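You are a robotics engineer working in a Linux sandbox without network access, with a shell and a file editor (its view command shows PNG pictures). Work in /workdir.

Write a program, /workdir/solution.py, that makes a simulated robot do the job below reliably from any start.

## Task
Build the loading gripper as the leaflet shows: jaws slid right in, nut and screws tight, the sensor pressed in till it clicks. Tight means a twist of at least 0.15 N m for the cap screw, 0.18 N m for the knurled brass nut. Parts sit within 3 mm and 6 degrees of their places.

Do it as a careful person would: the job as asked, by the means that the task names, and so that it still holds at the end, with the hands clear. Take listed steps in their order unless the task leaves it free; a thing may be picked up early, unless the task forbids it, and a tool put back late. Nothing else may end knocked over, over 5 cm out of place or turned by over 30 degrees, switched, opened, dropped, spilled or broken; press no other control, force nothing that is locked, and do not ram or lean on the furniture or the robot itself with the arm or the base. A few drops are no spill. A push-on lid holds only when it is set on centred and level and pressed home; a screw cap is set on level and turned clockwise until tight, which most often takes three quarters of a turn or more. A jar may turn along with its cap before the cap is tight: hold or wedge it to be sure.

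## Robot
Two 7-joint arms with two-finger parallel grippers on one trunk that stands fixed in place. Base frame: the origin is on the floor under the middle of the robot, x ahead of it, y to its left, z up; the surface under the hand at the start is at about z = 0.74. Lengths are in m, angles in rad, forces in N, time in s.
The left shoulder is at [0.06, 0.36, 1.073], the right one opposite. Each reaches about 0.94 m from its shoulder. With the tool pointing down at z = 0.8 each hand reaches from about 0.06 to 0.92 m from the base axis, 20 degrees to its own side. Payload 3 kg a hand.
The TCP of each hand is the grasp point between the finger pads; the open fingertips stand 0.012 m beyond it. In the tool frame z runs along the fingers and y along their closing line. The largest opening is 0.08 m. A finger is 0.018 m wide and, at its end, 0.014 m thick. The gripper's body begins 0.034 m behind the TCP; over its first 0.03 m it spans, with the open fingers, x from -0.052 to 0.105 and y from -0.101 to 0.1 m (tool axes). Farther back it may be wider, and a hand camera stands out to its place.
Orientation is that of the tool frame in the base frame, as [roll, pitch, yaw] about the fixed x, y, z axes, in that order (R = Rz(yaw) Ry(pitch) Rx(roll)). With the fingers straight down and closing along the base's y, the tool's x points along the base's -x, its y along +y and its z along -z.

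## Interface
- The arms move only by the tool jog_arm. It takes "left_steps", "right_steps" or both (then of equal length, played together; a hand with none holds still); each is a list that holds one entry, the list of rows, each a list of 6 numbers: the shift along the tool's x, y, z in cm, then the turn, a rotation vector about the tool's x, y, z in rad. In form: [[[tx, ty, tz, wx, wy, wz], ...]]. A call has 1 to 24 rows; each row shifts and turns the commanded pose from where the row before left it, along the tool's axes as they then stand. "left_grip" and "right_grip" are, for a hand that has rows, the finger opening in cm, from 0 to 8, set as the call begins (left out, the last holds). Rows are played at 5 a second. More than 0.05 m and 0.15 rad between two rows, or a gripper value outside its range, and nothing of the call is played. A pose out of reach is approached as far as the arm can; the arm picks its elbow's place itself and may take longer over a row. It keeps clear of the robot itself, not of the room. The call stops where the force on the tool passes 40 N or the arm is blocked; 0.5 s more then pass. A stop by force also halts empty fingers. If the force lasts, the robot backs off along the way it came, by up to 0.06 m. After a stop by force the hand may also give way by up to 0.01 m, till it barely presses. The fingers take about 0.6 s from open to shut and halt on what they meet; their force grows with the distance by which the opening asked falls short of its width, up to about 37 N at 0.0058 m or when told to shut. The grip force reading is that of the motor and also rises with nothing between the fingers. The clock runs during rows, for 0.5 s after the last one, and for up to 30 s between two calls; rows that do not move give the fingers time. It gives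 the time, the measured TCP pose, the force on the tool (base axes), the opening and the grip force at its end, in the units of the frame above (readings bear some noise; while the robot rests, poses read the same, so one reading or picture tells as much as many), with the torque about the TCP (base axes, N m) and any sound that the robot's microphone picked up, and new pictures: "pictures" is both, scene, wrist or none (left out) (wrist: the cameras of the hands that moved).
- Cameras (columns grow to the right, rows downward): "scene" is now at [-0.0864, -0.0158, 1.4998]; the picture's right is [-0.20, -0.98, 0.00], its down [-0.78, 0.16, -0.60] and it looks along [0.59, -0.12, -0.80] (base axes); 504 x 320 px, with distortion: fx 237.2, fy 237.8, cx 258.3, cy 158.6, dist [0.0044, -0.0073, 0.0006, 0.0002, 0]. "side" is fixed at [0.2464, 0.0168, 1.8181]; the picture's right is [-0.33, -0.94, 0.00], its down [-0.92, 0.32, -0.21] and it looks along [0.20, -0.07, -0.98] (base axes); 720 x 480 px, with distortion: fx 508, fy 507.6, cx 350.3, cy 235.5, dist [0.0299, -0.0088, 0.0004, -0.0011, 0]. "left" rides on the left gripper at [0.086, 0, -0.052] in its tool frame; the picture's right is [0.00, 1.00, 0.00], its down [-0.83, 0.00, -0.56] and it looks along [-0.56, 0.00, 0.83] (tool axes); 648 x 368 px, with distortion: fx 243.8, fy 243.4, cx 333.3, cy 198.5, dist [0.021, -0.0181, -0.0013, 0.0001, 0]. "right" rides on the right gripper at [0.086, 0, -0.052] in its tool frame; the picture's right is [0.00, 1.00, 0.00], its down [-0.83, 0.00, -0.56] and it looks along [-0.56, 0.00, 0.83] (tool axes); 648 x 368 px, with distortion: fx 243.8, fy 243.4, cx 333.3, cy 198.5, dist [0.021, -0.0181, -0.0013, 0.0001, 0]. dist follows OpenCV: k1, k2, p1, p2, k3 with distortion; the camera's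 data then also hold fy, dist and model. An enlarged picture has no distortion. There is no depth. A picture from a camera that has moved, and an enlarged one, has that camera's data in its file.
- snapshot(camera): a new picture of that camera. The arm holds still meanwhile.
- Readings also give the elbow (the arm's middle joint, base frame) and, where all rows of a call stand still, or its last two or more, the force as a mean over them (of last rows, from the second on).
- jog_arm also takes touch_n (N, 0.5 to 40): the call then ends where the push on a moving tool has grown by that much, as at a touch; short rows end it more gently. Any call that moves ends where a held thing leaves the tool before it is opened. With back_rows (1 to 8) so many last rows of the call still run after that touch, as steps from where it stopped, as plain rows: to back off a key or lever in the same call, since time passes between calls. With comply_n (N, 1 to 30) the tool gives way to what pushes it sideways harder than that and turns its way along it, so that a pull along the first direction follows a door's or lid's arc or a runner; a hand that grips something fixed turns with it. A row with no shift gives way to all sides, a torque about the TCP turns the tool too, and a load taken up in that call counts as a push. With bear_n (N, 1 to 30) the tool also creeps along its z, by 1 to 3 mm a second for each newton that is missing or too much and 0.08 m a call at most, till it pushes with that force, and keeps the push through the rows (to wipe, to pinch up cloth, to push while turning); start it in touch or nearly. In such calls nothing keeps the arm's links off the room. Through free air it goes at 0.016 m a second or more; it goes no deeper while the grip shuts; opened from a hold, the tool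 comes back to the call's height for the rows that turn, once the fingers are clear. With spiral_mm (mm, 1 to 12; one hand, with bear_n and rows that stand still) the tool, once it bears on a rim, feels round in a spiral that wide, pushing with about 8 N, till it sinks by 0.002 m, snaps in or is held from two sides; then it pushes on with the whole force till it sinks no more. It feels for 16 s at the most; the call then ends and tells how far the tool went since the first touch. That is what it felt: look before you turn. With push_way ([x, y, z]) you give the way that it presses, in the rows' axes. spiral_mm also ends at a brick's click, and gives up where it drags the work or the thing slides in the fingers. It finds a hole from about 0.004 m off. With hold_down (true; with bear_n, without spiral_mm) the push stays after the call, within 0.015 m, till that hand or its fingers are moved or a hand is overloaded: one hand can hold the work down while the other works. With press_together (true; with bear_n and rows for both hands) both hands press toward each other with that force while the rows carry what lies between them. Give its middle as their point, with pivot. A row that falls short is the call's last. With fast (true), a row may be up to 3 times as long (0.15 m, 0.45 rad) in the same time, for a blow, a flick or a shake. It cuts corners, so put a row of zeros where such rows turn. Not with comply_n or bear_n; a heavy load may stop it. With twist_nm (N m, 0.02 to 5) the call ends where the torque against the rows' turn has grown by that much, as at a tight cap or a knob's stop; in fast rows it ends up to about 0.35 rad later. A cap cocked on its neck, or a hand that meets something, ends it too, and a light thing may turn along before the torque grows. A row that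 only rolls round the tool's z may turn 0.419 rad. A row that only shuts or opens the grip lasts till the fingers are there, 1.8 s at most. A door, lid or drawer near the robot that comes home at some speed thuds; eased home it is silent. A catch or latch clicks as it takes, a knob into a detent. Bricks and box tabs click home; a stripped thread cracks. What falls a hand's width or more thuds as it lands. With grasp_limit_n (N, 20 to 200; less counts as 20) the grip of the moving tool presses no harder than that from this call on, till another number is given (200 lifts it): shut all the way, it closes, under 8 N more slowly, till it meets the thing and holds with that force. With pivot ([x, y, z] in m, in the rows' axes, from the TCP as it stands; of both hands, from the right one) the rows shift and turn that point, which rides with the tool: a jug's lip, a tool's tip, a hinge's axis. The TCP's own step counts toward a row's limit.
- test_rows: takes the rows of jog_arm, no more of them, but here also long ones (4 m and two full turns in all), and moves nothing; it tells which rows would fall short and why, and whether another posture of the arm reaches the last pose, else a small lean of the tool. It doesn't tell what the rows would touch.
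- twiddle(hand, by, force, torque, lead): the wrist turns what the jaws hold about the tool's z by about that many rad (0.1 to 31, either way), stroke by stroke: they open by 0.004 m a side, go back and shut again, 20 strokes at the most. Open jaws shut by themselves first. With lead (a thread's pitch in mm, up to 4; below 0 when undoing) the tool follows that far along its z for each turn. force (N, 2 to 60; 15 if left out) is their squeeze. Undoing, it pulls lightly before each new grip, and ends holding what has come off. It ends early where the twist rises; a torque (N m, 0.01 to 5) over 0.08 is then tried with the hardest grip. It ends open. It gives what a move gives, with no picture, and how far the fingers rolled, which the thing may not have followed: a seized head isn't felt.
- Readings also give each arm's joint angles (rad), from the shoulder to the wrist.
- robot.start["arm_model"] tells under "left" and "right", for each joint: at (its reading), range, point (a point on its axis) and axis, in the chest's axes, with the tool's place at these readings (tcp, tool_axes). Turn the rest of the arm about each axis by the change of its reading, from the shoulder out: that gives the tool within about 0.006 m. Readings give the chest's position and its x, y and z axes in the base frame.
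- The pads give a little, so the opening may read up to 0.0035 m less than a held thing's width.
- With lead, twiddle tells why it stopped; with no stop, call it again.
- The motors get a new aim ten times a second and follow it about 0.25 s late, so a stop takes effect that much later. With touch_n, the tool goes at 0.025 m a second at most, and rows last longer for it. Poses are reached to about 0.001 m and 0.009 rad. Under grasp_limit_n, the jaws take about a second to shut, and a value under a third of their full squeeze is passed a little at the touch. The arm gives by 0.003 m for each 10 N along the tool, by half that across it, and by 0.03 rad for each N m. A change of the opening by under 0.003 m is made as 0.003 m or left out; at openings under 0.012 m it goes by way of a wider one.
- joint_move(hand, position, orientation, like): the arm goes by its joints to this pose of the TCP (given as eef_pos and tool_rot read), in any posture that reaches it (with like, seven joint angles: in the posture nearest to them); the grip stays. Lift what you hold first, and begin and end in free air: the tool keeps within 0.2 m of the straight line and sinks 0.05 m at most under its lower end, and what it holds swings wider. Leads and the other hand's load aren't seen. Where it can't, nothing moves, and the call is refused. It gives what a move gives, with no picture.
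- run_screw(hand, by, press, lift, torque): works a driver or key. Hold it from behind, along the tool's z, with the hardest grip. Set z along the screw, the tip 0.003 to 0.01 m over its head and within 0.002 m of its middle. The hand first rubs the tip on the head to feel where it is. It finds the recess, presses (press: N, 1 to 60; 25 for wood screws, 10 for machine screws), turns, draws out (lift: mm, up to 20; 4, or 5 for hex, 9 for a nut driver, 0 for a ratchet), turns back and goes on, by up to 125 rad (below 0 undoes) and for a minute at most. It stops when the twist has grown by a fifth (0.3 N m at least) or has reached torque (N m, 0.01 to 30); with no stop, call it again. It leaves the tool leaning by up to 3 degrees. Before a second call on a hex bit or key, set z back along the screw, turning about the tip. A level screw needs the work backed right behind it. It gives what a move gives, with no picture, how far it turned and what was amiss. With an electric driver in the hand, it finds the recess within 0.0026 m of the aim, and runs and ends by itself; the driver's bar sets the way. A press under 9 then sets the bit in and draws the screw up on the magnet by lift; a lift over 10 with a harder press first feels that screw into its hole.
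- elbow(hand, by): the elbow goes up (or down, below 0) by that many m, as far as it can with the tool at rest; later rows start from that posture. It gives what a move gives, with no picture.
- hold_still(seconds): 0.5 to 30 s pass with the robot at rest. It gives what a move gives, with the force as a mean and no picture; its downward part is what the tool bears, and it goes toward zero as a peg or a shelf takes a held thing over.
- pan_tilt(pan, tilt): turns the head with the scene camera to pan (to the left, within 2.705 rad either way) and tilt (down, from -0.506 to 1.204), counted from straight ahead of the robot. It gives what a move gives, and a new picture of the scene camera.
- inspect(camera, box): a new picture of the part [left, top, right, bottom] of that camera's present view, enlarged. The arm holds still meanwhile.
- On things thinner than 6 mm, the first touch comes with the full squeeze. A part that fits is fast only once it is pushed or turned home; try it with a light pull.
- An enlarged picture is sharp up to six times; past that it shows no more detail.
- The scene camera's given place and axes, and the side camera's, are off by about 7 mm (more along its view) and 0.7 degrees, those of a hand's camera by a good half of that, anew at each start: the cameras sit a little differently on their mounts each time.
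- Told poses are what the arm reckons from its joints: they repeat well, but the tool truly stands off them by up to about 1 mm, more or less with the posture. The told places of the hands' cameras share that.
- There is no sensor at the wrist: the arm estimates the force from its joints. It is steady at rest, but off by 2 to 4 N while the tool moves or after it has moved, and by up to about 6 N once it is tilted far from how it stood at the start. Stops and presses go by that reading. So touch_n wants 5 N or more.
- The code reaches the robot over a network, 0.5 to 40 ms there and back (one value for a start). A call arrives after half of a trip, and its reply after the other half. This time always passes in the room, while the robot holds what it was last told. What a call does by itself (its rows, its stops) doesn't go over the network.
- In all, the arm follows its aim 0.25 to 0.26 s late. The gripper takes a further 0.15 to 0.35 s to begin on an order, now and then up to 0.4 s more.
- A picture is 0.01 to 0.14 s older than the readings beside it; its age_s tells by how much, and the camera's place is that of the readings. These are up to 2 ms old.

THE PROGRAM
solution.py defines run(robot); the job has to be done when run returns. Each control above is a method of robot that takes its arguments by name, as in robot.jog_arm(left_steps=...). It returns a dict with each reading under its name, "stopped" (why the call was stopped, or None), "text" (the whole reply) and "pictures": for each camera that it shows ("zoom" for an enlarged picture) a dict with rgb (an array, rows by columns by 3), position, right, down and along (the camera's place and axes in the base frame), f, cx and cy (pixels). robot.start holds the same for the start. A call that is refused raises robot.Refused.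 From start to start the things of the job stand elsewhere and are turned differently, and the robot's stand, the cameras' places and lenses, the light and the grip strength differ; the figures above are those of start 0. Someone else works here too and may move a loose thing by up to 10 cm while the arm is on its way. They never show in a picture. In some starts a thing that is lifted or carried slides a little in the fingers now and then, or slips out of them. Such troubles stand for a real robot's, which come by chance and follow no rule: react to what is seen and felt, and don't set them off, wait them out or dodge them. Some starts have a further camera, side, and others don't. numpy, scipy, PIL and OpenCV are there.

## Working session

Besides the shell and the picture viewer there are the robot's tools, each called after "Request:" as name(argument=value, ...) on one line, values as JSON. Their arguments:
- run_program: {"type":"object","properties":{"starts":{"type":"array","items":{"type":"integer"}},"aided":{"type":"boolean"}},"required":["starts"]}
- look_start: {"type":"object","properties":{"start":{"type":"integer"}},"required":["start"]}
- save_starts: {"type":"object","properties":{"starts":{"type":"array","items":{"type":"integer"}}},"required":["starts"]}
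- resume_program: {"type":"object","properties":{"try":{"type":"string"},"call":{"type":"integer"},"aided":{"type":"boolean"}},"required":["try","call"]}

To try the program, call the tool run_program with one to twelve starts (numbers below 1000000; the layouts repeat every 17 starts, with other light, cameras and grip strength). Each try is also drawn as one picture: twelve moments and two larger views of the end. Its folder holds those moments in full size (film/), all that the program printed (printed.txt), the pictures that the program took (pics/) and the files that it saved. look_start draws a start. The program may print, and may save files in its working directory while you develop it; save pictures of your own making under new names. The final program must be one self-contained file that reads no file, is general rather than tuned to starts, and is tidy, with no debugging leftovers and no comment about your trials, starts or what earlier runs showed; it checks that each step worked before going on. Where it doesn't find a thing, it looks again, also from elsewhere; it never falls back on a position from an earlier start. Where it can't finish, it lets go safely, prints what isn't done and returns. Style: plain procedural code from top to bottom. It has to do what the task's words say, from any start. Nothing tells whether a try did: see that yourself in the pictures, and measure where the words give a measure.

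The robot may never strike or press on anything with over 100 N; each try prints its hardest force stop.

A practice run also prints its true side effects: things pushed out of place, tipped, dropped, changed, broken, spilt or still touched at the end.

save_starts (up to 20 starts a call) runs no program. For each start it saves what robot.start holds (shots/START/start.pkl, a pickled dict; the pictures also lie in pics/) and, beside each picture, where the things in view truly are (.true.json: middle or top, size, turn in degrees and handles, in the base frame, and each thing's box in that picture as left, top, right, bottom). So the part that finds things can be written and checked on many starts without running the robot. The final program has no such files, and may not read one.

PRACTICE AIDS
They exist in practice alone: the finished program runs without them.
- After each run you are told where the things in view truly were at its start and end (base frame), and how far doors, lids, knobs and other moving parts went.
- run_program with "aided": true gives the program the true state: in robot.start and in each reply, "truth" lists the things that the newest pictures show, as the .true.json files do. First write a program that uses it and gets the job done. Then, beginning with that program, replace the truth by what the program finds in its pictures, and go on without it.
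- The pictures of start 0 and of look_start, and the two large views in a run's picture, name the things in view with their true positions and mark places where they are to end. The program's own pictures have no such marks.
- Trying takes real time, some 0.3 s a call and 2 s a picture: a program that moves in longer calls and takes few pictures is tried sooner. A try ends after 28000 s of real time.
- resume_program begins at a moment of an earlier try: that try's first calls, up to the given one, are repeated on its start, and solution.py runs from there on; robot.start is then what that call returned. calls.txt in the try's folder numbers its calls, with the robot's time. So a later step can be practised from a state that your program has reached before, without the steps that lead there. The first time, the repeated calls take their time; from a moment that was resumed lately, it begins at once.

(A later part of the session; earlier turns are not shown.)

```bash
        creep(hand, shift(*-slot(i)[:3, 0] * (out + 6 * MM)) @ pose, 0.005, 10)
        move(hand, pose, 0.03)
        move(hand, hover_over(pose))
        for thing in riders:
            thing['pose'] = shift(*-slot(i)[:3, 0] * out) @ thing['pose']
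        shown['pose'] = levelled(sight_fitted(look_at(shown), shown)[0], shown['pose'])
    raise Trouble('a jaw does not stay in')


def fit_jaws():
    for i in range(3):
        deliver('jaw', lambda: site([slot(i) @ shift(JAW_OUT * MM)], sweep=[shift(x * MM) for x in (0, 25, 52)], on=things_of('chuck')[0],
                                    at='fitted', entry=0, above=0.08), slide_in)
        persist(2, push_jaw, i)
        checkpoint(f'jaw{i}')


def fit_buffer():
    deliver('buffer', lambda: post_site('buffer', 24, (0.5, 4)))


def fit_star():
    deliver('star', lambda: post_site('star', 38, (0.3,)))


def start_nut(leg):
    """Sets the held nut on its thread and gives it half a turn."""
    hand, pose = leg['hand'], bring(leg)[0]
    hold = state['held'][hand][1]
    arrive(hand, raised(pose, 7 * MM) @ inv(hold), 0.04)
    creep(hand, raised(pose, 3 * MM) @ inv(hold), 0.005)
    jog(hand, [STILL] * 8, bear_n=6)
    if (tool(hand) @ hold - pose)[2, 3] > 2.2 * MM:
        jog(hand, [STILL] * 3, bear_n=8, spiral_mm=3)
    note('  nut on', gap(pose, tool(hand) @ hold) / MM, reading(hand, 'force'))
    if (tool(hand) @ hold - pose)[2, 3] > 2.2 * MM:
        raise Trouble('the nut does not go on its thread')
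    jog(hand, [gap(np.eye(4), hold @ turn(-Z * 0.14) @ inv(hold))] * 22, bear_n=6)
    note('  nut turned', gap(pose, tool(hand) @ hold) / MM, reading(hand, 'force'))
    let_go(hand, raised(pose, -0.5 * MM), 'fitted')


def twist_held(hand, angle):
    """Grips, turns on by that angle while the pads slip, and opens. Returns the twist that the thing withstood."""
    grip(hand, 0)
    jog(hand, [[0, 0, 0, 0, 0, 0.03]] * int(angle / 0.03))
    loaded = reading(hand, 'torque')[2]
    grip(hand, reading(hand, 'width') + 2 * PLAY)
    note('  twist', loaded - reading(hand, 'torque')[2], reading(hand, 'force'))
    return loaded - reading(hand, 'torque')[2]


def tighten_nut():
    nut = things_of('nut')[0]
    hand, pose = go_over([shift(*nut['pose'][:2, 3], nut['pose'][2, 3] + 13.5 * MM) @ spin @ DOWN for spin in SPINS], 0.05, 26.6 * MM, nut)
    height = (inv(pose_of('chuck')) @ nut['pose'])[2, 3] / MM
    resight_body(hand)
    for _ in range(6):
        grasp = placed(turn(Z * heading(tool(hand) @ DOWN)) @ DOWN, apply(pose_of('chuck'), Z * (height + 13.5) * MM))
        if tool(hand)[2, 3] > grasp[2, 3] + 0.02:
            arrive(hand, raised(grasp, 0.015), 0.06, opening=0.038)
        if creep(hand, grasp, 0.015) > 2 * MM:
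            raise Trouble('the fingers came down on the nut')
        reply = call('twiddle', hand=hand, by=31, force=25, lead=PITCH, torque=NUT_TWIST)
        say('  twiddle', hand, reply)
        state['aim'][hand] = tool(hand)
        height = max(height - PITCH * abs(reply['fingers rolled']) / (2 * np.pi), NUT_HOME)
        nut['pose'] = pose_of('chuck') @ shift(z=height * MM)
        if 'twist' in reply['text'] and height < NUT_HOME + 2:
            arrive(hand, turn_to_middle(hand, apply(pose_of('chuck'), Z * (NUT_HOME + 13.5) * MM)), 0.02)
            if twist_held(hand, 0.36) > 0.19:
                break
    else:
        raise Trouble('the nut does not get tight')
    nut['pose'] = pose_of('chuck') @ shift(z=NUT_HOME * MM)
    move(hand, hover_over(tool(hand)), 0.1)
    grip(hand, 0.06)
    seen, score = sight_fitted(hand, nut)
    if not sits(nut, seen, score):
        raise Trouble('the nut is not down on the star')
    sight_fitted(hand, things_of('star')[0])


def turn_to_middle(hand, point):
    """The upright tool pose at this point, with the wrist at least a radian from its ends."""
    low, high = joint_range(hand)
    roll = reading(hand, 'joint angles')[6]
    return placed(turn(Z * (heading(tool(hand) @ DOWN) + SIDE[hand] * (np.clip(roll, low[6] + 1, high[6] - 1) - roll))) @ DOWN, point)


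def fit_nut():
    deliver('nut', lambda: site([pose_of('chuck') @ shift(z=NUT_START * MM) @ spin for spin in SPINS], on=things_of('chuck')[0], at='fitted',
                                entry=4 * MM, sweep=[turn(-Z * angle) for angle in (0, 1.0, 2.0, 3.1)], centred=True), start_nut)
    checkpoint('nut on')
    persist(3, tighten_nut)


def fit_fingers():
    for i in range(3):
        jaw = on_slot('jaw', i)
        deliver('finger', lambda: site([jaw['pose'] @ shift(6 * MM, 0, 27 * MM)], (0.2,), on=jaw, at='fitted', entry=7 * MM))
        checkpoint(f'finger{i}')


def screw_site(finger):
    return site(alike('screw', finger['pose'] @ shift(z=SCREW_START * MM)), (0, 2), on=finger, at='fitted', entry=(9.5 - SCREW_START) * MM)


def key_site(finger, screw):
    """The key's tip a little over the screw's head."""
    tip = shift(*finger['pose'][:2, 3], screw['pose'][2, 3] + 30 * MM)
    return site([tip @ spin for spin in SPINS], on=finger, screw=screw, at='screw', entry=0, above=0.03, centred=True)


def screw_height(hand, screw, finger):
    """Measures how high the screw's tip stands over the finger's foot (mm)."""
    view, shape = close_up(hand, finger, 5 * MM), SHAPES['screw']
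    base = fit_pose(view, SHAPES['finger'], finger['pose'], [1 * MM, 1 * MM, 0.3 * MM, 0.002, 0.002, 0.02], screens(view, finger), 2 * MM)[0]
    others, finger['pose'] = screens(view, screw), levelled(base, finger['pose'])
    poses = [fit_pose(view, shape, base @ shift(z=z * MM), [0.3 * MM, 0.3 * MM, 2 * MM] + [0.002] * 3, others, 1.5 * MM)[0]
             for z in np.arange(SCREW_HOME, 4, 2)]
    seen = max(poses, key=lambda pose: edge_share(view, shape, pose, others))
    note('  screw', gap(base, seen) / MM, round(edge_share(view, shape, seen, others), 2))
    show(view, shape, seen, others)
    if edge_share(view, shape, seen, others) < 0.35:
        raise Trouble('the screw is not to be seen in its hole')
    screw['pose'] = seen
    return gap(base, seen)[2] / MM


def key_upright(hand, tip):
    """The tool's pose with its axis plumb and the held key's tip at this point."""
    return placed(turn(Z * heading(tool(hand) @ DOWN)) @ DOWN, tip) @ shift(*-state['held'][hand][1][:3, 3])


def drive(leg):
    """Runs a screw home with the held key till it is tight."""
    hand, finger, screw = leg['hand'], leg['site']['on'], leg['site']['screw']
    bring(leg)
    screw_height(hand, screw, finger)
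    arrive(hand, key_upright(hand, apply(screw['pose'], Z * 30 * MM)), 0.04)
    for _ in range(6):
        reply = call('run_screw', hand=hand, by=60, press=10, lift=5, torque=SCREW_TWIST)
        say('  run', hand, reply)
        state['aim'][hand] = tool(hand)
        if reply['stopped'] or reply['turned'] < 5:
            break
        move(hand, key_upright(hand, (tool(hand) @ state['held'][hand][1])[:3, 3]), 0.02)
    move(hand, raised(tool(hand), 0.012), 0.02)
    move(hand, raised(tool(hand), 0.02), 0.05)
    if screw_height(hand, screw, finger) > SCREW_HOME + 0.8 or 'twist' not in (reply['stopped'] or ''):
        raise Trouble('the screw is not tight yet')


def fit_screws():
    for i in range(3):
        if i >= state.get('skip', 0):
            deliver('screw', lambda: screw_site(on_slot('finger', i)))
            checkpoint(f'screw{i}')
    for i in range(3):
        deliver('key', lambda: key_site(on_slot('finger', i), on_slot('screw', i)), drive)
        checkpoint(f'tight{i}')
    deliver('key', stand_site)


def press_sensor():
    """Presses the sensor home with the shut fingers."""
    sensor = things_of('sensor')[0]
    top = pose_of('holder') @ shift(z=(SENSOR_HOME + 46 + 12) * MM)
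    hand, pose = go_over([top @ spin @ DOWN for spin in SPINS], 0.05, without=sensor)
    resight_body(hand)
    pose = placed(pose, apply(pose_of('holder'), Z * (SENSOR_HOME + 46 + 12) * MM))
    arrive(hand, raised(pose, 0.016), 0.05, opening=0)
    say('  press', hand, move(hand, raised(pose, 0.002), 0.005, touch_n=6))
    say('  press', hand, move(hand, raised(pose, -0.012), 0.004, touch_n=34))
    note('  pressed', gap(pose, tool(hand)) / MM)
    move(hand, raised(pose, 0.02), 0.05)
    move(hand, hover_over(pose), opening=0.06)
    sensor['pose'] = pose_of('holder') @ shift(z=SENSOR_HOME * MM)
    seen, score = sight_fitted(hand, sensor)
    if not sits(sensor, seen, score):
        raise Trouble('the sensor has not gone home')


def fit_sensor():
    holder = things_of('holder')[0]
    deliver('sensor', lambda: site(alike('sensor', holder['pose'] @ shift(z=(SENSOR_HOME + 5) * MM)), (0, 3), on=holder, at='fitted', entry=15 * MM))
    checkpoint('sensor in')
    persist(3, press_sensor)


def check_jaws():
    for i in range(3):
        finger = on_slot('finger', i)
        finger['pose'] = levelled(sight_fitted(look_at(finger), finger)[0], finger['pose'])
        push_jaw(i)


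STEPS = [('finding the parts', lambda: persist(2, survey)), ('the ring', fit_ring), ('the jaws', fit_jaws), ('the buffer', fit_buffer),
         ('the star', fit_star), ('the nut', fit_nut), ('the fingers', fit_fingers), ('the screws', fit_screws),
         ('the sensor', fit_sensor), ('the last check', lambda: persist(3, check_jaws))]


def leave():
    """Leaves nothing in the hands and takes them out of the way."""
    for hand, (thing, _) in list(state['held'].items()):
        if thing['kind'] == 'key' and thing['puts'] < 5 and things_of('stand'):
            carry('key', stand_site, lower)
        else:
            put_down(hand)
    for hand in HANDS:
        travel(hand, parking(hand))


def work(steps):
    for i, (name, step) in enumerate(steps):
        try:
            step()
            checkpoint(name)
        except Trouble as trouble:
            print(f'Stopped at {name}: {trouble}. Not done: {", ".join(name for name, _ in steps[i:])}.')
            for hand in HANDS:
                persist(2, lift_clear, hand)
            return
    print('The loading gripper is built.')


def run(robot):
    begin(robot)
    try:
        work(STEPS)
        persist(3, leave)
    except Trouble as trouble:
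        print(f'The hands could not be cleared away: {trouble}.')
E
python3 - <<'E'
s=open('/workdir/dev/debug.py').read()
s=s.replace("""    if name == 'survey':
        data = [[{k: v for k, v in w.items() if k in ('rgb', 'camera', 'f', 'centre', 'hand', 'tool', 'opening', 'told', 'noise')} for w in vs] for vs in data]
""","""    slim = lambda vs: [{k: v for k, v in w.items() if k in ('rgb', 'camera', 'f', 'centre', 'hand', 'tool', 'opening', 'noise')} for w in vs]
    if name == 'survey': data = [slim(vs) for vs in data]
    if name.startswith('look'): data = slim(data)
    name = name.replace(' ', '_')
""")
s=s.replace("""    r = plain_call(name, **a); state['calls'] = state.get('calls', 0) + 1
""","""    try: r = plain_call(name, **a)
    except Trouble as e:
        if 'refused' not in str(e): state['calls'] = state.get('calls', 0) + 1; say('DROP ' + name, HANDS[min((0, 1), key=lambda h: reading(HANDS[h], 'width'))], state['now'])
        raise
    state['calls'] = state.get('calls', 0) + 1
    if r.get('stopped') and 'as much as was asked' not in r['stopped']: note('STOP', name, r['stopped'])
    if heard(r): note('HEARD', heard(r))
""")
s+='''
def say(tag,h,r):
    note(tag,(tool(h)[:3,3]/MM).round(1),round(heading(tool(h))/DEG),'lean',round(np.arccos(min(1,-tool(h)[2,2]))/DEG,1),'F',reading(h,'force'),'T',reading(h,'torque'),'w',reading(h,'width'),reading(h,'grip_force'),
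         [l for l in r['text'].splitlines() if not l.startswith(('left_','right_','chest','head','clock','left j','right j'))])
'''
open('/workdir/dev/debug.py','w').write(s)
E
grep -h "twiddle\|rolled" runs/019*/log.txt runs/020*/log.txt runs/021*/log.txt | sed 's/  */ /g' | cut -c1-330
cat > /tmp/t.py <<'E'
exec(open('/workdir/dev/env.py').read())
restore('/workdir/runs/023_start0/c8.pkl')
for h in HANDS:
    for p in (10,20):
        v=hand_camera(h,shift(.5,0,1.11)@turn(Y*p*DEG)@DOWN); print(h,p,sight(v,[(130,35),(535,35),(332,150),(130,265),(535,265)],.74)[:,:2].round(2).tolist())
    j=np.zeros((2,7)); j[:]=state['start']['arm_model'][h]['at']; j[1,6]+=.1; P=chain(h,j)[0]; print(h,heading(P[1]@DOWN)-heading(P[0]@DOWN),joint_range(h))
E
python3 /tmp/t.py
```

```text
[279 c204] twiddle [559.9 -70. 866.6] 114 F [0. 1.1 0.2] T [-0.16 0.05 -0.09] w 0.0413 0.0 ['fingers rolled: 6.283', 'strokes: 3']
[346 c206] twiddle [559.6 -69.3 865. ] 73 F [0.4 1.2 0.8] T [-0.2 0.01 0. ] w 0.0411 0.1 ['fingers rolled: 16.406', 'strokes: 6'] ['stopped', 'fingers rolled', 'strokes']
[407 c207] twiddle [560.5 -70.2 864.3] 147 F [-0.5 -0.9 0.3] T [-0.07 0.01 -0.06] w 0.0406 0.1 ['fingers rolled: 11.973', 'strokes: 6', 'stopped: the twist at the wrist rose to the torque asked for'] ['stopped', 'fingers rolled', 'strokes']
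left 10 [[0.35, -0.31], [0.35, 0.31], [0.53, -0.0], [0.78, -0.46], [0.79, 0.46]]
left 20 [[0.27, -0.33], [0.28, 0.33], [0.46, -0.0], [0.69, -0.42], [0.7, 0.42]]
left 0.09999998202257562 (array([-2.862, -1.728, -2.862,  0.62 , -2.862, -0.576, -3.648]), array([2.862, 1.728, 2.862, 3.037, 2.862, 3.124, 2.077]))
right 10 [[0.35, -0.31], [0.35, 0.31], [0.53, -0.0], [0.79, -0.46], [0.79, 0.46]]
right 20 [[0.28, -0.33], [0.28, 0.33], [0.46, -0.0], [0.69, -0.42], [0.7, 0.42]]
right -0.10000000784745937 (array([-2.862, -1.728, -2.862,  0.62 , -2.862, -0.576, -3.648]), array([2.862, 1.728, 2.862, 3.037, 2.862, 3.124, 2.077]))
```

```bash
cd /workdir; ls; wc -l src/* dev/*; cat dev/build.sh; cat dev/debug.py
```

```text
dev
old
pics
runs
shots
solution.py
src
start0
tools_tmp.py
v
    87 src/10_geometry.py
    91 src/20_shapes.py
   184 src/25_parts.py
   122 src/30_fit.py
   275 src/35_find.py
   171 src/40_arm.py
   121 src/45_room.py
   152 src/50_look.py
   218 src/55_plan.py
   363 src/60_carry.py
   290 src/70_steps.py
    28 dev/ba.py
     3 dev/build.sh
    43 dev/debug.py
    34 dev/dimfit.py
    72 dev/dims.py
    84 dev/dims2.py
    27 dev/dims3.py
    26 dev/e1.py
    18 dev/e2.py
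     5 dev/e3.py
    10 dev/e4.py
    18 dev/e5.py
    31 dev/e6.py
    21 dev/e7.py
    35 dev/env.py
     3 dev/lg.sh
    78 dev/lib0.py
    13 dev/meas.py
    12 dev/mont.py
     7 dev/t1.py
    46 dev/t2.py
    33 dev/t3.py
    10 dev/t4.py
    25 dev/t5.py
    19 dev/t_body.py
  2775 total
#!/bin/bash
# build.sh [dev files...]: joins the sources into solution.py
cd /workdir; cat src/[0-9]*.py "$@" > solution.py; python3 -c "import ast;ast.parse(open('/workdir/solution.py').read())"


import pickle, time
np.set_printoptions(precision=3, suppress=True, linewidth=200)
LOG = open('log.txt', 'w')
def note(*a):
    print(f"[{state['now'].get('clock', 0):.0f} c{state.get('calls', 0)}]", *a, file=LOG, flush=True)
def keep(name, data):
    slim = lambda vs: [{k: v for k, v in w.items() if k in ('rgb', 'camera', 'f', 'centre', 'hand', 'tool', 'opening', 'noise')} for w in vs]
    if name == 'survey': data = [slim(vs) for vs in data]
    if name.startswith('look'): data = slim(data)
    name = name.replace(' ', '_')
    pickle.dump((data, {k: v for k, v in state.items() if k not in ('robot', 'now')}, list(TRUTH.values())), open(name + '.pkl', 'wb'))
TRUTH = {}
plain_call = call
def call(name, **a):
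    try: r = plain_call(name, **a)
    except Trouble as e:
        if 'refused' not in str(e): state['calls'] = state.get('calls', 0) + 1; say('DROP ' + name, HANDS[min((0, 1), key=lambda h: reading(HANDS[h], 'width'))], state['now'])
        raise
    state['calls'] = state.get('calls', 0) + 1
    if r.get('stopped') and 'as much as was asked' not in r['stopped']: note('STOP', name, r['stopped'])
    if heard(r): note('HEARD', heard(r))
    for t in r.get('truth', []): TRUTH[(t['name'], tuple(t['centre']))] = t
    return r
def show(view, shape, pose, others=()):
    im = (255 * (view['rgb'][..., ::-1] / 255) ** 0.8).astype(np.uint8).copy()
    p, t = seen_edges(view, shape, pose, others)
    if len(p):
        px, n, o, s = find_edges(view, pose, p, t, 3); m, w = choose_edges(o, s, 1.0)
        for (u, v), mm, ww in zip(px, m, w):
            cv2.circle(im, (int(u * 16), int(v * 16)), 14, (0, 255, 0) if abs(mm) < 1.5 and ww > .1 else (255, 0, 255), -1, cv2.LINE_AA, 4)
    cv2.imwrite(f"s{state['calls']:04d}.jpg", im)
    pickle.dump(({k: v for k, v in view.items() if k in ('rgb', 'camera', 'f', 'centre', 'hand', 'tool', 'opening')}, [k for k in SHAPES if SHAPES[k] is shape][0], pose,
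                 [(t['kind'], t['pose'], t['at']) for t in state['things']], {h: (t['kind'], p) for h, (t, p) in state['held'].items()}), open(f"s{state['calls']:04d}.pkl", 'wb'))
def checkpoint(name):
    note('CHECKPOINT', name); keep(name, None)
def resume(robot, f):
    d, st, tr = pickle.load(open(f, 'rb')); state.update(st, robot=robot, now=robot.start); state['at rest'] = False; [t.update(pose=squared(t['pose'])) for t in state['things']]; state.setdefault('aim', {h: tool(h) for h in HANDS})

def say(tag,h,r):
    note(tag,(tool(h)[:3,3]/MM).round(1),round(heading(tool(h))/DEG),'lean',round(np.arccos(min(1,-tool(h)[2,2]))/DEG,1),'F',reading(h,'force'),'T',reading(h,'torque'),'w',reading(h,'width'),reading(h,'grip_force'),
         [l for l in r['text'].splitlines() if not l.startswith(('left_','right_','chest','head','clock','left j','right j'))])
```

```bash
cd /workdir; cat src/00* src/10* src/20* src/25*
```

```text
import cv2
import numpy as np
from scipy.optimize import least_squares
from scipy.spatial import ConvexHull, cKDTree
from scipy.spatial.transform import Rotation

MM = 0.001
DEG = np.pi / 180
X, Y, Z = np.eye(3)


# ---------------------------------------------------------------- poses (4 x 4 matrices)

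def shift(x=0.0, y=0.0, z=0.0):
    pose = np.eye(4)
    pose[:3, 3] = x, y, z
    return pose


def turn(rotvec):
    pose = np.eye(4)
    pose[:3, :3] = cv2.Rodrigues(np.array(rotvec, float))[0]
    return pose


def nudge(six):
    """Pose made of a shift and a rotation vector."""
    return shift(*six[:3]) @ turn(six[3:])


def inv(pose):
    out = np.eye(4)
    out[:3, :3] = pose[:3, :3].T
    out[:3, 3] = -pose[:3, :3].T @ pose[:3, 3]
    return out


def rotvec(pose):
    return Rotation.from_matrix(pose[:3, :3]).as_rotvec()


def squared(pose):
    """The pose without the rounding errors in its axes."""
    return nudge(np.r_[pose[:3, 3], rotvec(pose)])


def gap(a, b):
    """Shift and rotation vector that lead from a to b, in a's axes."""
    step = inv(a) @ b
    return np.r_[step[:3, 3], rotvec(step)]


def apply(pose, points):
    return np.asarray(points) @ pose[:3, :3].T + pose[:3, 3]


def unit(v):
    return v / (np.linalg.norm(v, axis=-1, keepdims=True) + 1e-12)


def heading(pose):
    return np.arctan2(pose[1, 0], pose[0, 0])


def wrap(angle, period=2 * np.pi):
    return (angle + period / 2) % period - period / 2


def placed(pose, point):
    """The same orientation at another place."""
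    out = pose.copy()
    out[:3, 3] = point
    return out


def raised(pose, height):
    return shift(z=height) @ pose


def lean(a, b):
    """The angle between the z axes of two poses."""
    return np.arccos(np.clip(a[:3, 2] @ b[:3, 2], -1, 1))


def levelled(pose, like):
    """The pose at the height and with the lean of the other."""
    return placed(turn(Z * heading(pose @ inv(like))) @ like, [*pose[:2, 3], like[2, 3]])


# ---------------------------------------------------------------- shapes of the things (given in mm)
# A shape holds sample points on its sharp edges, rows for the outlines of its round faces,
# convex solids with their colours, and a filling of points inside them.

def new_shape(step=1.0):
    return {'step': step, 'edges': [], 'rounds': [], 'solids': []}


def add_line(shape, a, b):
    a, b = np.array(a, float), np.array(b, float)
    n = max(1, int(np.linalg.norm(b - a) / shape['step']))
    for s in (np.arange(n) + 0.5) / n:
        shape['edges'].append(np.r_[(a + s * (b - a)) * MM, unit(b - a)])


def add_path(shape, points, closed=True):
    points = list(points)
    for a, b in zip(points, points[1:] + points[:1] if closed else points[1:]):
        add_line(shape, a, b)


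def add_circle(shape, r, z, x=0.0, y=0.0, step=None):
    n = max(16, int(2 * np.pi * r / (step or shape['step'])))
    for a in np.arange(n) * 2 * np.pi / n:
        c, s = np.cos(a), np.sin(a)
        shape['edges'].append(np.array([(x + r * c) * MM, (y + r * s) * MM, z * MM, -s, c, 0]))


def add_solid(shape, points, colour):
    points = np.array(points, float) * MM
    hull = ConvexHull(points)
    planes = np.unique(np.round(hull.equations, 6), axis=0)
    shape['solids'].append({'points': points[hull.vertices], 'planes': planes, 'colour': colour})


def add_box(shape, xs, ys, zs, colour):
    add_solid(shape, [(x, y, z) for x in xs for y in ys for z in zs], colour)


def add_prism(shape, low, high, colour):
    """Convex prism between two outlines, with all its edges."""
    add_path(shape, low)
    add_path(shape, high)
    for a, b in zip(low, high):
        add_line(shape, a, b)
    add_solid(shape, list(low) + list(high), colour)


def add_cone(shape, a, b, r0, r1):
    """The outline of a round face between two points on its axis."""
    a, b = np.array(a, float), np.array(b, float)
    length = np.linalg.norm(b - a)
    n = int(length / shape['step'])
    for s in (np.arange(n) + 0.5) / max(n, 1):
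        shape['rounds'].append(np.r_[(a + s * (b - a)) * MM, unit(b - a), (r0 + s * (r1 - r0)) * MM, (r0 - r1) / length])


def add_round(shape, profile, colour, x=0.0, y=0.0, rims=None):
    """Convex turned piece from (radius, height) pairs, bottom first; rims picks its sharp circles."""
    for i in range(len(profile)) if rims is None else rims:
        add_circle(shape, *profile[i], x, y)
    for (r0, z0), (r1, z1) in zip(profile, profile[1:]):
        add_cone(shape, (x, y, z0), (x, y, z1), r0, r1)
    around = np.arange(20) * np.pi / 10
    add_solid(shape, [(x + r * np.cos(a), y + r * np.sin(a), z) for r, z in profile for a in around], colour)


def level(outline, z):
    return [(x, y, z) for x, y in outline]


def spun(outline, angle):
    c, s = np.cos(angle), np.sin(angle)
    return [(c * x - s * y, s * x + c * y) for x, y in outline]


def finish(shape):
    shape['edges'] = np.array(shape['edges']).reshape(-1, 6)
    shape['rounds'] = np.array(shape['rounds']).reshape(-1, 8)
    shape['corners'] = np.vstack([solid['points'] for solid in shape['solids']])
    shape['middle'] = (shape['corners'].min(0) + shape['corners'].max(0)) / 2
    shape['radius'] = np.linalg.norm(shape['corners'] - shape['middle'], axis=1).max()
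    cloud = np.random.default_rng(0).uniform(shape['corners'].min(0), shape['corners'].max(0), (3000, 3))
    colours = np.full(len(cloud), '', object)
    for solid in shape['solids']:
        colours[(cloud @ solid['planes'][:, :3].T + solid['planes'][:, 3]).max(1) < 0] = solid['colour']
    cloud, colours = cloud[colours != ''][:60], colours[colours != ''][:60]
    shape['filling'] = {colour: cloud[colours == colour] for colour in sorted(set(colours), key=list(colours).count)[::-1]}
    return shape


CHUCK_FLOOR = 56 * MM
HOLDER_OUT = 101.5 * MM


def chuck_shape():
    """The round body; z = 0 is the floor of its slots, x runs out along one of them."""
    shape = new_shape(2.0)
    add_round(shape, [(76, -7.6), (76, -0.8), (75.2, 0)], 'slate', rims=[0, 1])
    add_round(shape, [(64, -56), (64, -8)], 'slate', rims=[])
    add_round(shape, [(7, 0), (7, 49.5), (6, 50.5)], 'steel', rims=[1])
    add_round(shape, [(4, 50.5), (4, 62.1), (3, 63.1)], 'steel', rims=[2])
    for k in range(3):
        for half, inner, z0, z1 in ((13.7, 20.5, 0, 7.05), (9.6, 17.3, 7.05, 14.1)):
            a = np.arcsin(half / 63.9)
            arc = [(63.9 * np.cos(t), 63.9 * np.sin(t)) for t in np.linspace(a, 120 * DEG - a, 25)]
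            outline = spun([(inner, half)] + arc + spun([(inner, -half)], 120 * DEG), k * 120 * DEG)
            add_solid(shape, level(outline[::2], z0) + level(outline[::2], z1)
                      + level([outline[1], outline[-2]], z0) + level([outline[1], outline[-2]], z1), 'slate')
            add_path(shape, level(outline, z0))
            if z0:
                add_path(shape, level(outline, z1))
            for corner in outline[:2] + outline[-2:]:
                add_line(shape, corner + (z0,), corner + (z1,))
    return finish(shape)


def holder_shape():
    """The sensor's socket; x points away from the body."""
    shape = new_shape()
    add_round(shape, [(11, 0), (11, 54.2), (10.2, 55)], 'slate', rims=[1])
    add_circle(shape, 7.6, 55)
    add_circle(shape, 6.3, 53.7)
    return finish(shape)


def plate_shape():
    """The base plate with the socket's arm, in the socket's axes."""
    shape = new_shape(3.0)
    outline = [(x - 101.5, y) for x, y in spun([(69, 69), (-69, 69), (-69, -69), (69, -69)], -120 * DEG)]
    add_prism(shape, level(outline, 0), level(outline, 10), 'slate')
    add_box(shape, (-40, 0), (-7, 7), (0, 17), 'slate')
    return finish(shape)


def sleeve_shape(radius, height, colour):
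    shape = new_shape()
    add_round(shape, [(radius - 1.2, 0), (radius, 1.2), (radius, height - 1.2), (radius - 1.2, height)], colour)
    for z, into in ((0, 1.2), (height, -1.2)):
        add_circle(shape, 8.55, z)
        add_circle(shape, 7.35, z + into)
    shape['solids'] = []
    for k in range(10):
        add_solid(shape, [(r * np.cos(a), r * np.sin(a), z) for a in (2 * k + np.array([-0.3, 1, 2.3])) * 18 * DEG
                          for r, z in ((7.9, 1.2), (9.1, 0), (radius - 1.2, 0), (radius, 1.2), (radius, height - 1.2),
                                       (radius - 1.2, height), (9.1, height), (7.9, height - 1.2))
                          if r > 10 or abs(a - (2 * k + 1) * 18 * DEG) > 0.1], colour)
    return finish(shape)


def nut_shape():
    shape = new_shape()
    add_round(shape, [(12.5, 0), (13.3, 1), (13.3, 11), (12.5, 12)], 'brass', rims=[0, 3])
    add_circle(shape, 4.85, 0)
    add_circle(shape, 4.85, 12)
    return finish(shape)


def star_shape():
    shape = new_shape()
    add_round(shape, [(11.5, 0), (12, 0.45), (12, 12.45), (11.4, 13.05)], 'steel', rims=[1, 2, 3])
    for radius, z in ((7.35, 0.45), (7.35, 12.55), (7.8, 13.05)):
        add_circle(shape, radius, z)
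    for k in range(3):
        outline = spun([(9, 5.5), (43.7, 4.3), (45.7, 0), (43.7, -4.3), (9, -5.5)], k * 120 * DEG)
        add_prism(shape, level(outline, 0.45), level(outline, 3.95), 'steel')
    return finish(shape)


def jaw_shape():
    """x runs from the nose to the end with the pin."""
    shape = new_shape()
    for half, nose, z0, z1 in ((12.8, 11.3, 0, 6.1), (9.05, 7, 6.1, 27)):
        outline = [(26, half), (-22, half), (-26, nose), (-26, -nose), (-22, -half), (26, -half)]
        add_prism(shape, level(outline, z0), level(outline, z1), 'steel')
    add_circle(shape, 4, 27, x=6, step=0.5)
    add_round(shape, [(3, 27), (3, 32.7), (1.7, 34)], 'steel', x=19)
    return finish(shape)


def finger_shape():
    """The origin lies under the screw hole, x runs from the upright to the pin hole."""
    shape = new_shape()
    outline = [(20, 0), (20, 9.5), (-16.9, 9.5), (-16.9, 39.6), (-20.9, 50), (-26, 50), (-26, 0)]
    for y in (-11, 11):
        add_path(shape, [(x, y, z) for x, z in outline])
    for x, z in outline:
        add_line(shape, (x, -11, z), (x, 11, z))
    add_box(shape, (-26, 20), (-11, 11), (0, 9.5), 'red')
    add_solid(shape, [(x, y, z) for x, z in outline[3:] + [(-16.9, 0)] for y in (-11, 11)], 'red')
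    pad = [(-26, 9.1), (-27.4, 9.1), (-27.4, -9.1), (-26, -9.1)]
    add_prism(shape, level(pad, 34.3), level(pad, 49.3), 'steel')
    for z in (0, 9.5):
        add_circle(shape, 4.45, z, step=0.6)
        add_circle(shape, 3.3, z, x=13, step=0.6)
    return finish(shape)


def screw_shape():
    shape = new_shape(0.5)
    add_round(shape, [(2.7, 0), (3.9, 1.3), (3.9, 17)], 'black', rims=[0])
    add_round(shape, [(6.5, 17), (6.5, 25)], 'black')
    return finish(shape)


def sensor_shape():
    shape = new_shape(0.7)
    add_round(shape, [(4.6, 0), (6, 1.4), (6, 20)], 'steel', rims=[0, 1])
    add_round(shape, [(9, 20), (9.5, 20.5), (9.5, 24.5), (9, 25)], 'steel')
    add_round(shape, [(8, 25), (8, 44), (6, 46)], 'green')
    return finish(shape)


RACK_TOP = 28
SCREW_HOLES = (-65, -25, 15)
SENSOR_HOLE = 62


def rack_shape():
    shape = new_shape(2.0)
    outline = [(85, 20), (-85, 20), (-85, -20), (85, -20)]
    add_prism(shape, level(outline, 0), level(outline, RACK_TOP), 'wood')
    for x in SCREW_HOLES:
        add_circle(shape, 4.26, RACK_TOP, x=x, step=0.6)
    add_circle(shape, 6.5, RACK_TOP, x=SENSOR_HOLE, step=0.6)
    return finish(shape)


KEY_SEAT = 6


def add_key(shape, tip):
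    outline = [(3.4 * np.sin(a), 3.4 * np.cos(a)) for a in np.arange(6) * 60 * DEG]
    add_prism(shape, level(outline, tip), level(outline, tip + 85.6), 'black')
    cores = np.array([(x, y, tip + z) for x in (-31.2, 31.2) for y in (-4.3, 4.3) for z in (90.2, 100.6)])
    for i, a in enumerate(cores):
        for b in cores[:i]:
            if np.sum(a != b) == 1:
                add_cone(shape, a, b, 4.6, 4.6)
    ball = 4.6 * unit(np.array([(x, y, z) for x in (-1, 0, 1) for y in (-1, 0, 1) for z in (-1, 0, 1)], float))
    add_solid(shape, (cores[:, None] + ball).reshape(-1, 3), 'orange')


def key_shape():
    """The hex key; the origin is its tip, x runs along its handle."""
    shape = new_shape(0.8)
    add_key(shape, 0)
    return finish(shape)


def stand_shape(with_key):
    shape = new_shape(1.5)
    outline = [(25, 25), (-25, 25), (-25, -25), (25, -25)]
    add_prism(shape, level(outline, 0), level(outline, 40), 'steel')
    add_circle(shape, 4.26, 40, step=0.6)
    if with_key:
        add_key(shape, KEY_SEAT)
    return finish(shape)


def leaflet_shape():
    """The origin is the middle of its lower edge, x points behind it."""
    shape = new_shape(5.0)
    add_solid(shape, [(x, y, z) for x, z in ((0, 0), (134, 266), (193, 0)) for y in (-210, 210)], 'paper')
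    add_path(shape, [(134, -210, 266), (0, -210, 0), (0, 210, 0), (134, 210, 266)], closed=False)
    return finish(shape)


SHAPES = {'chuck': chuck_shape(), 'holder': holder_shape(), 'plate': plate_shape(), 'rack': rack_shape(),
          'key': key_shape(), 'stand': stand_shape(False), 'stand with key': stand_shape(True),
          'leaflet': leaflet_shape(), 'ring': sleeve_shape(16, 24, 'bronze'),
          'buffer': sleeve_shape(13, 14, 'blue'), 'nut': nut_shape(), 'star': star_shape(), 'jaw': jaw_shape(),
          'finger': finger_shape(), 'screw': screw_shape(), 'sensor': sensor_shape()}cat: 'src/00*': No such file or directory
```

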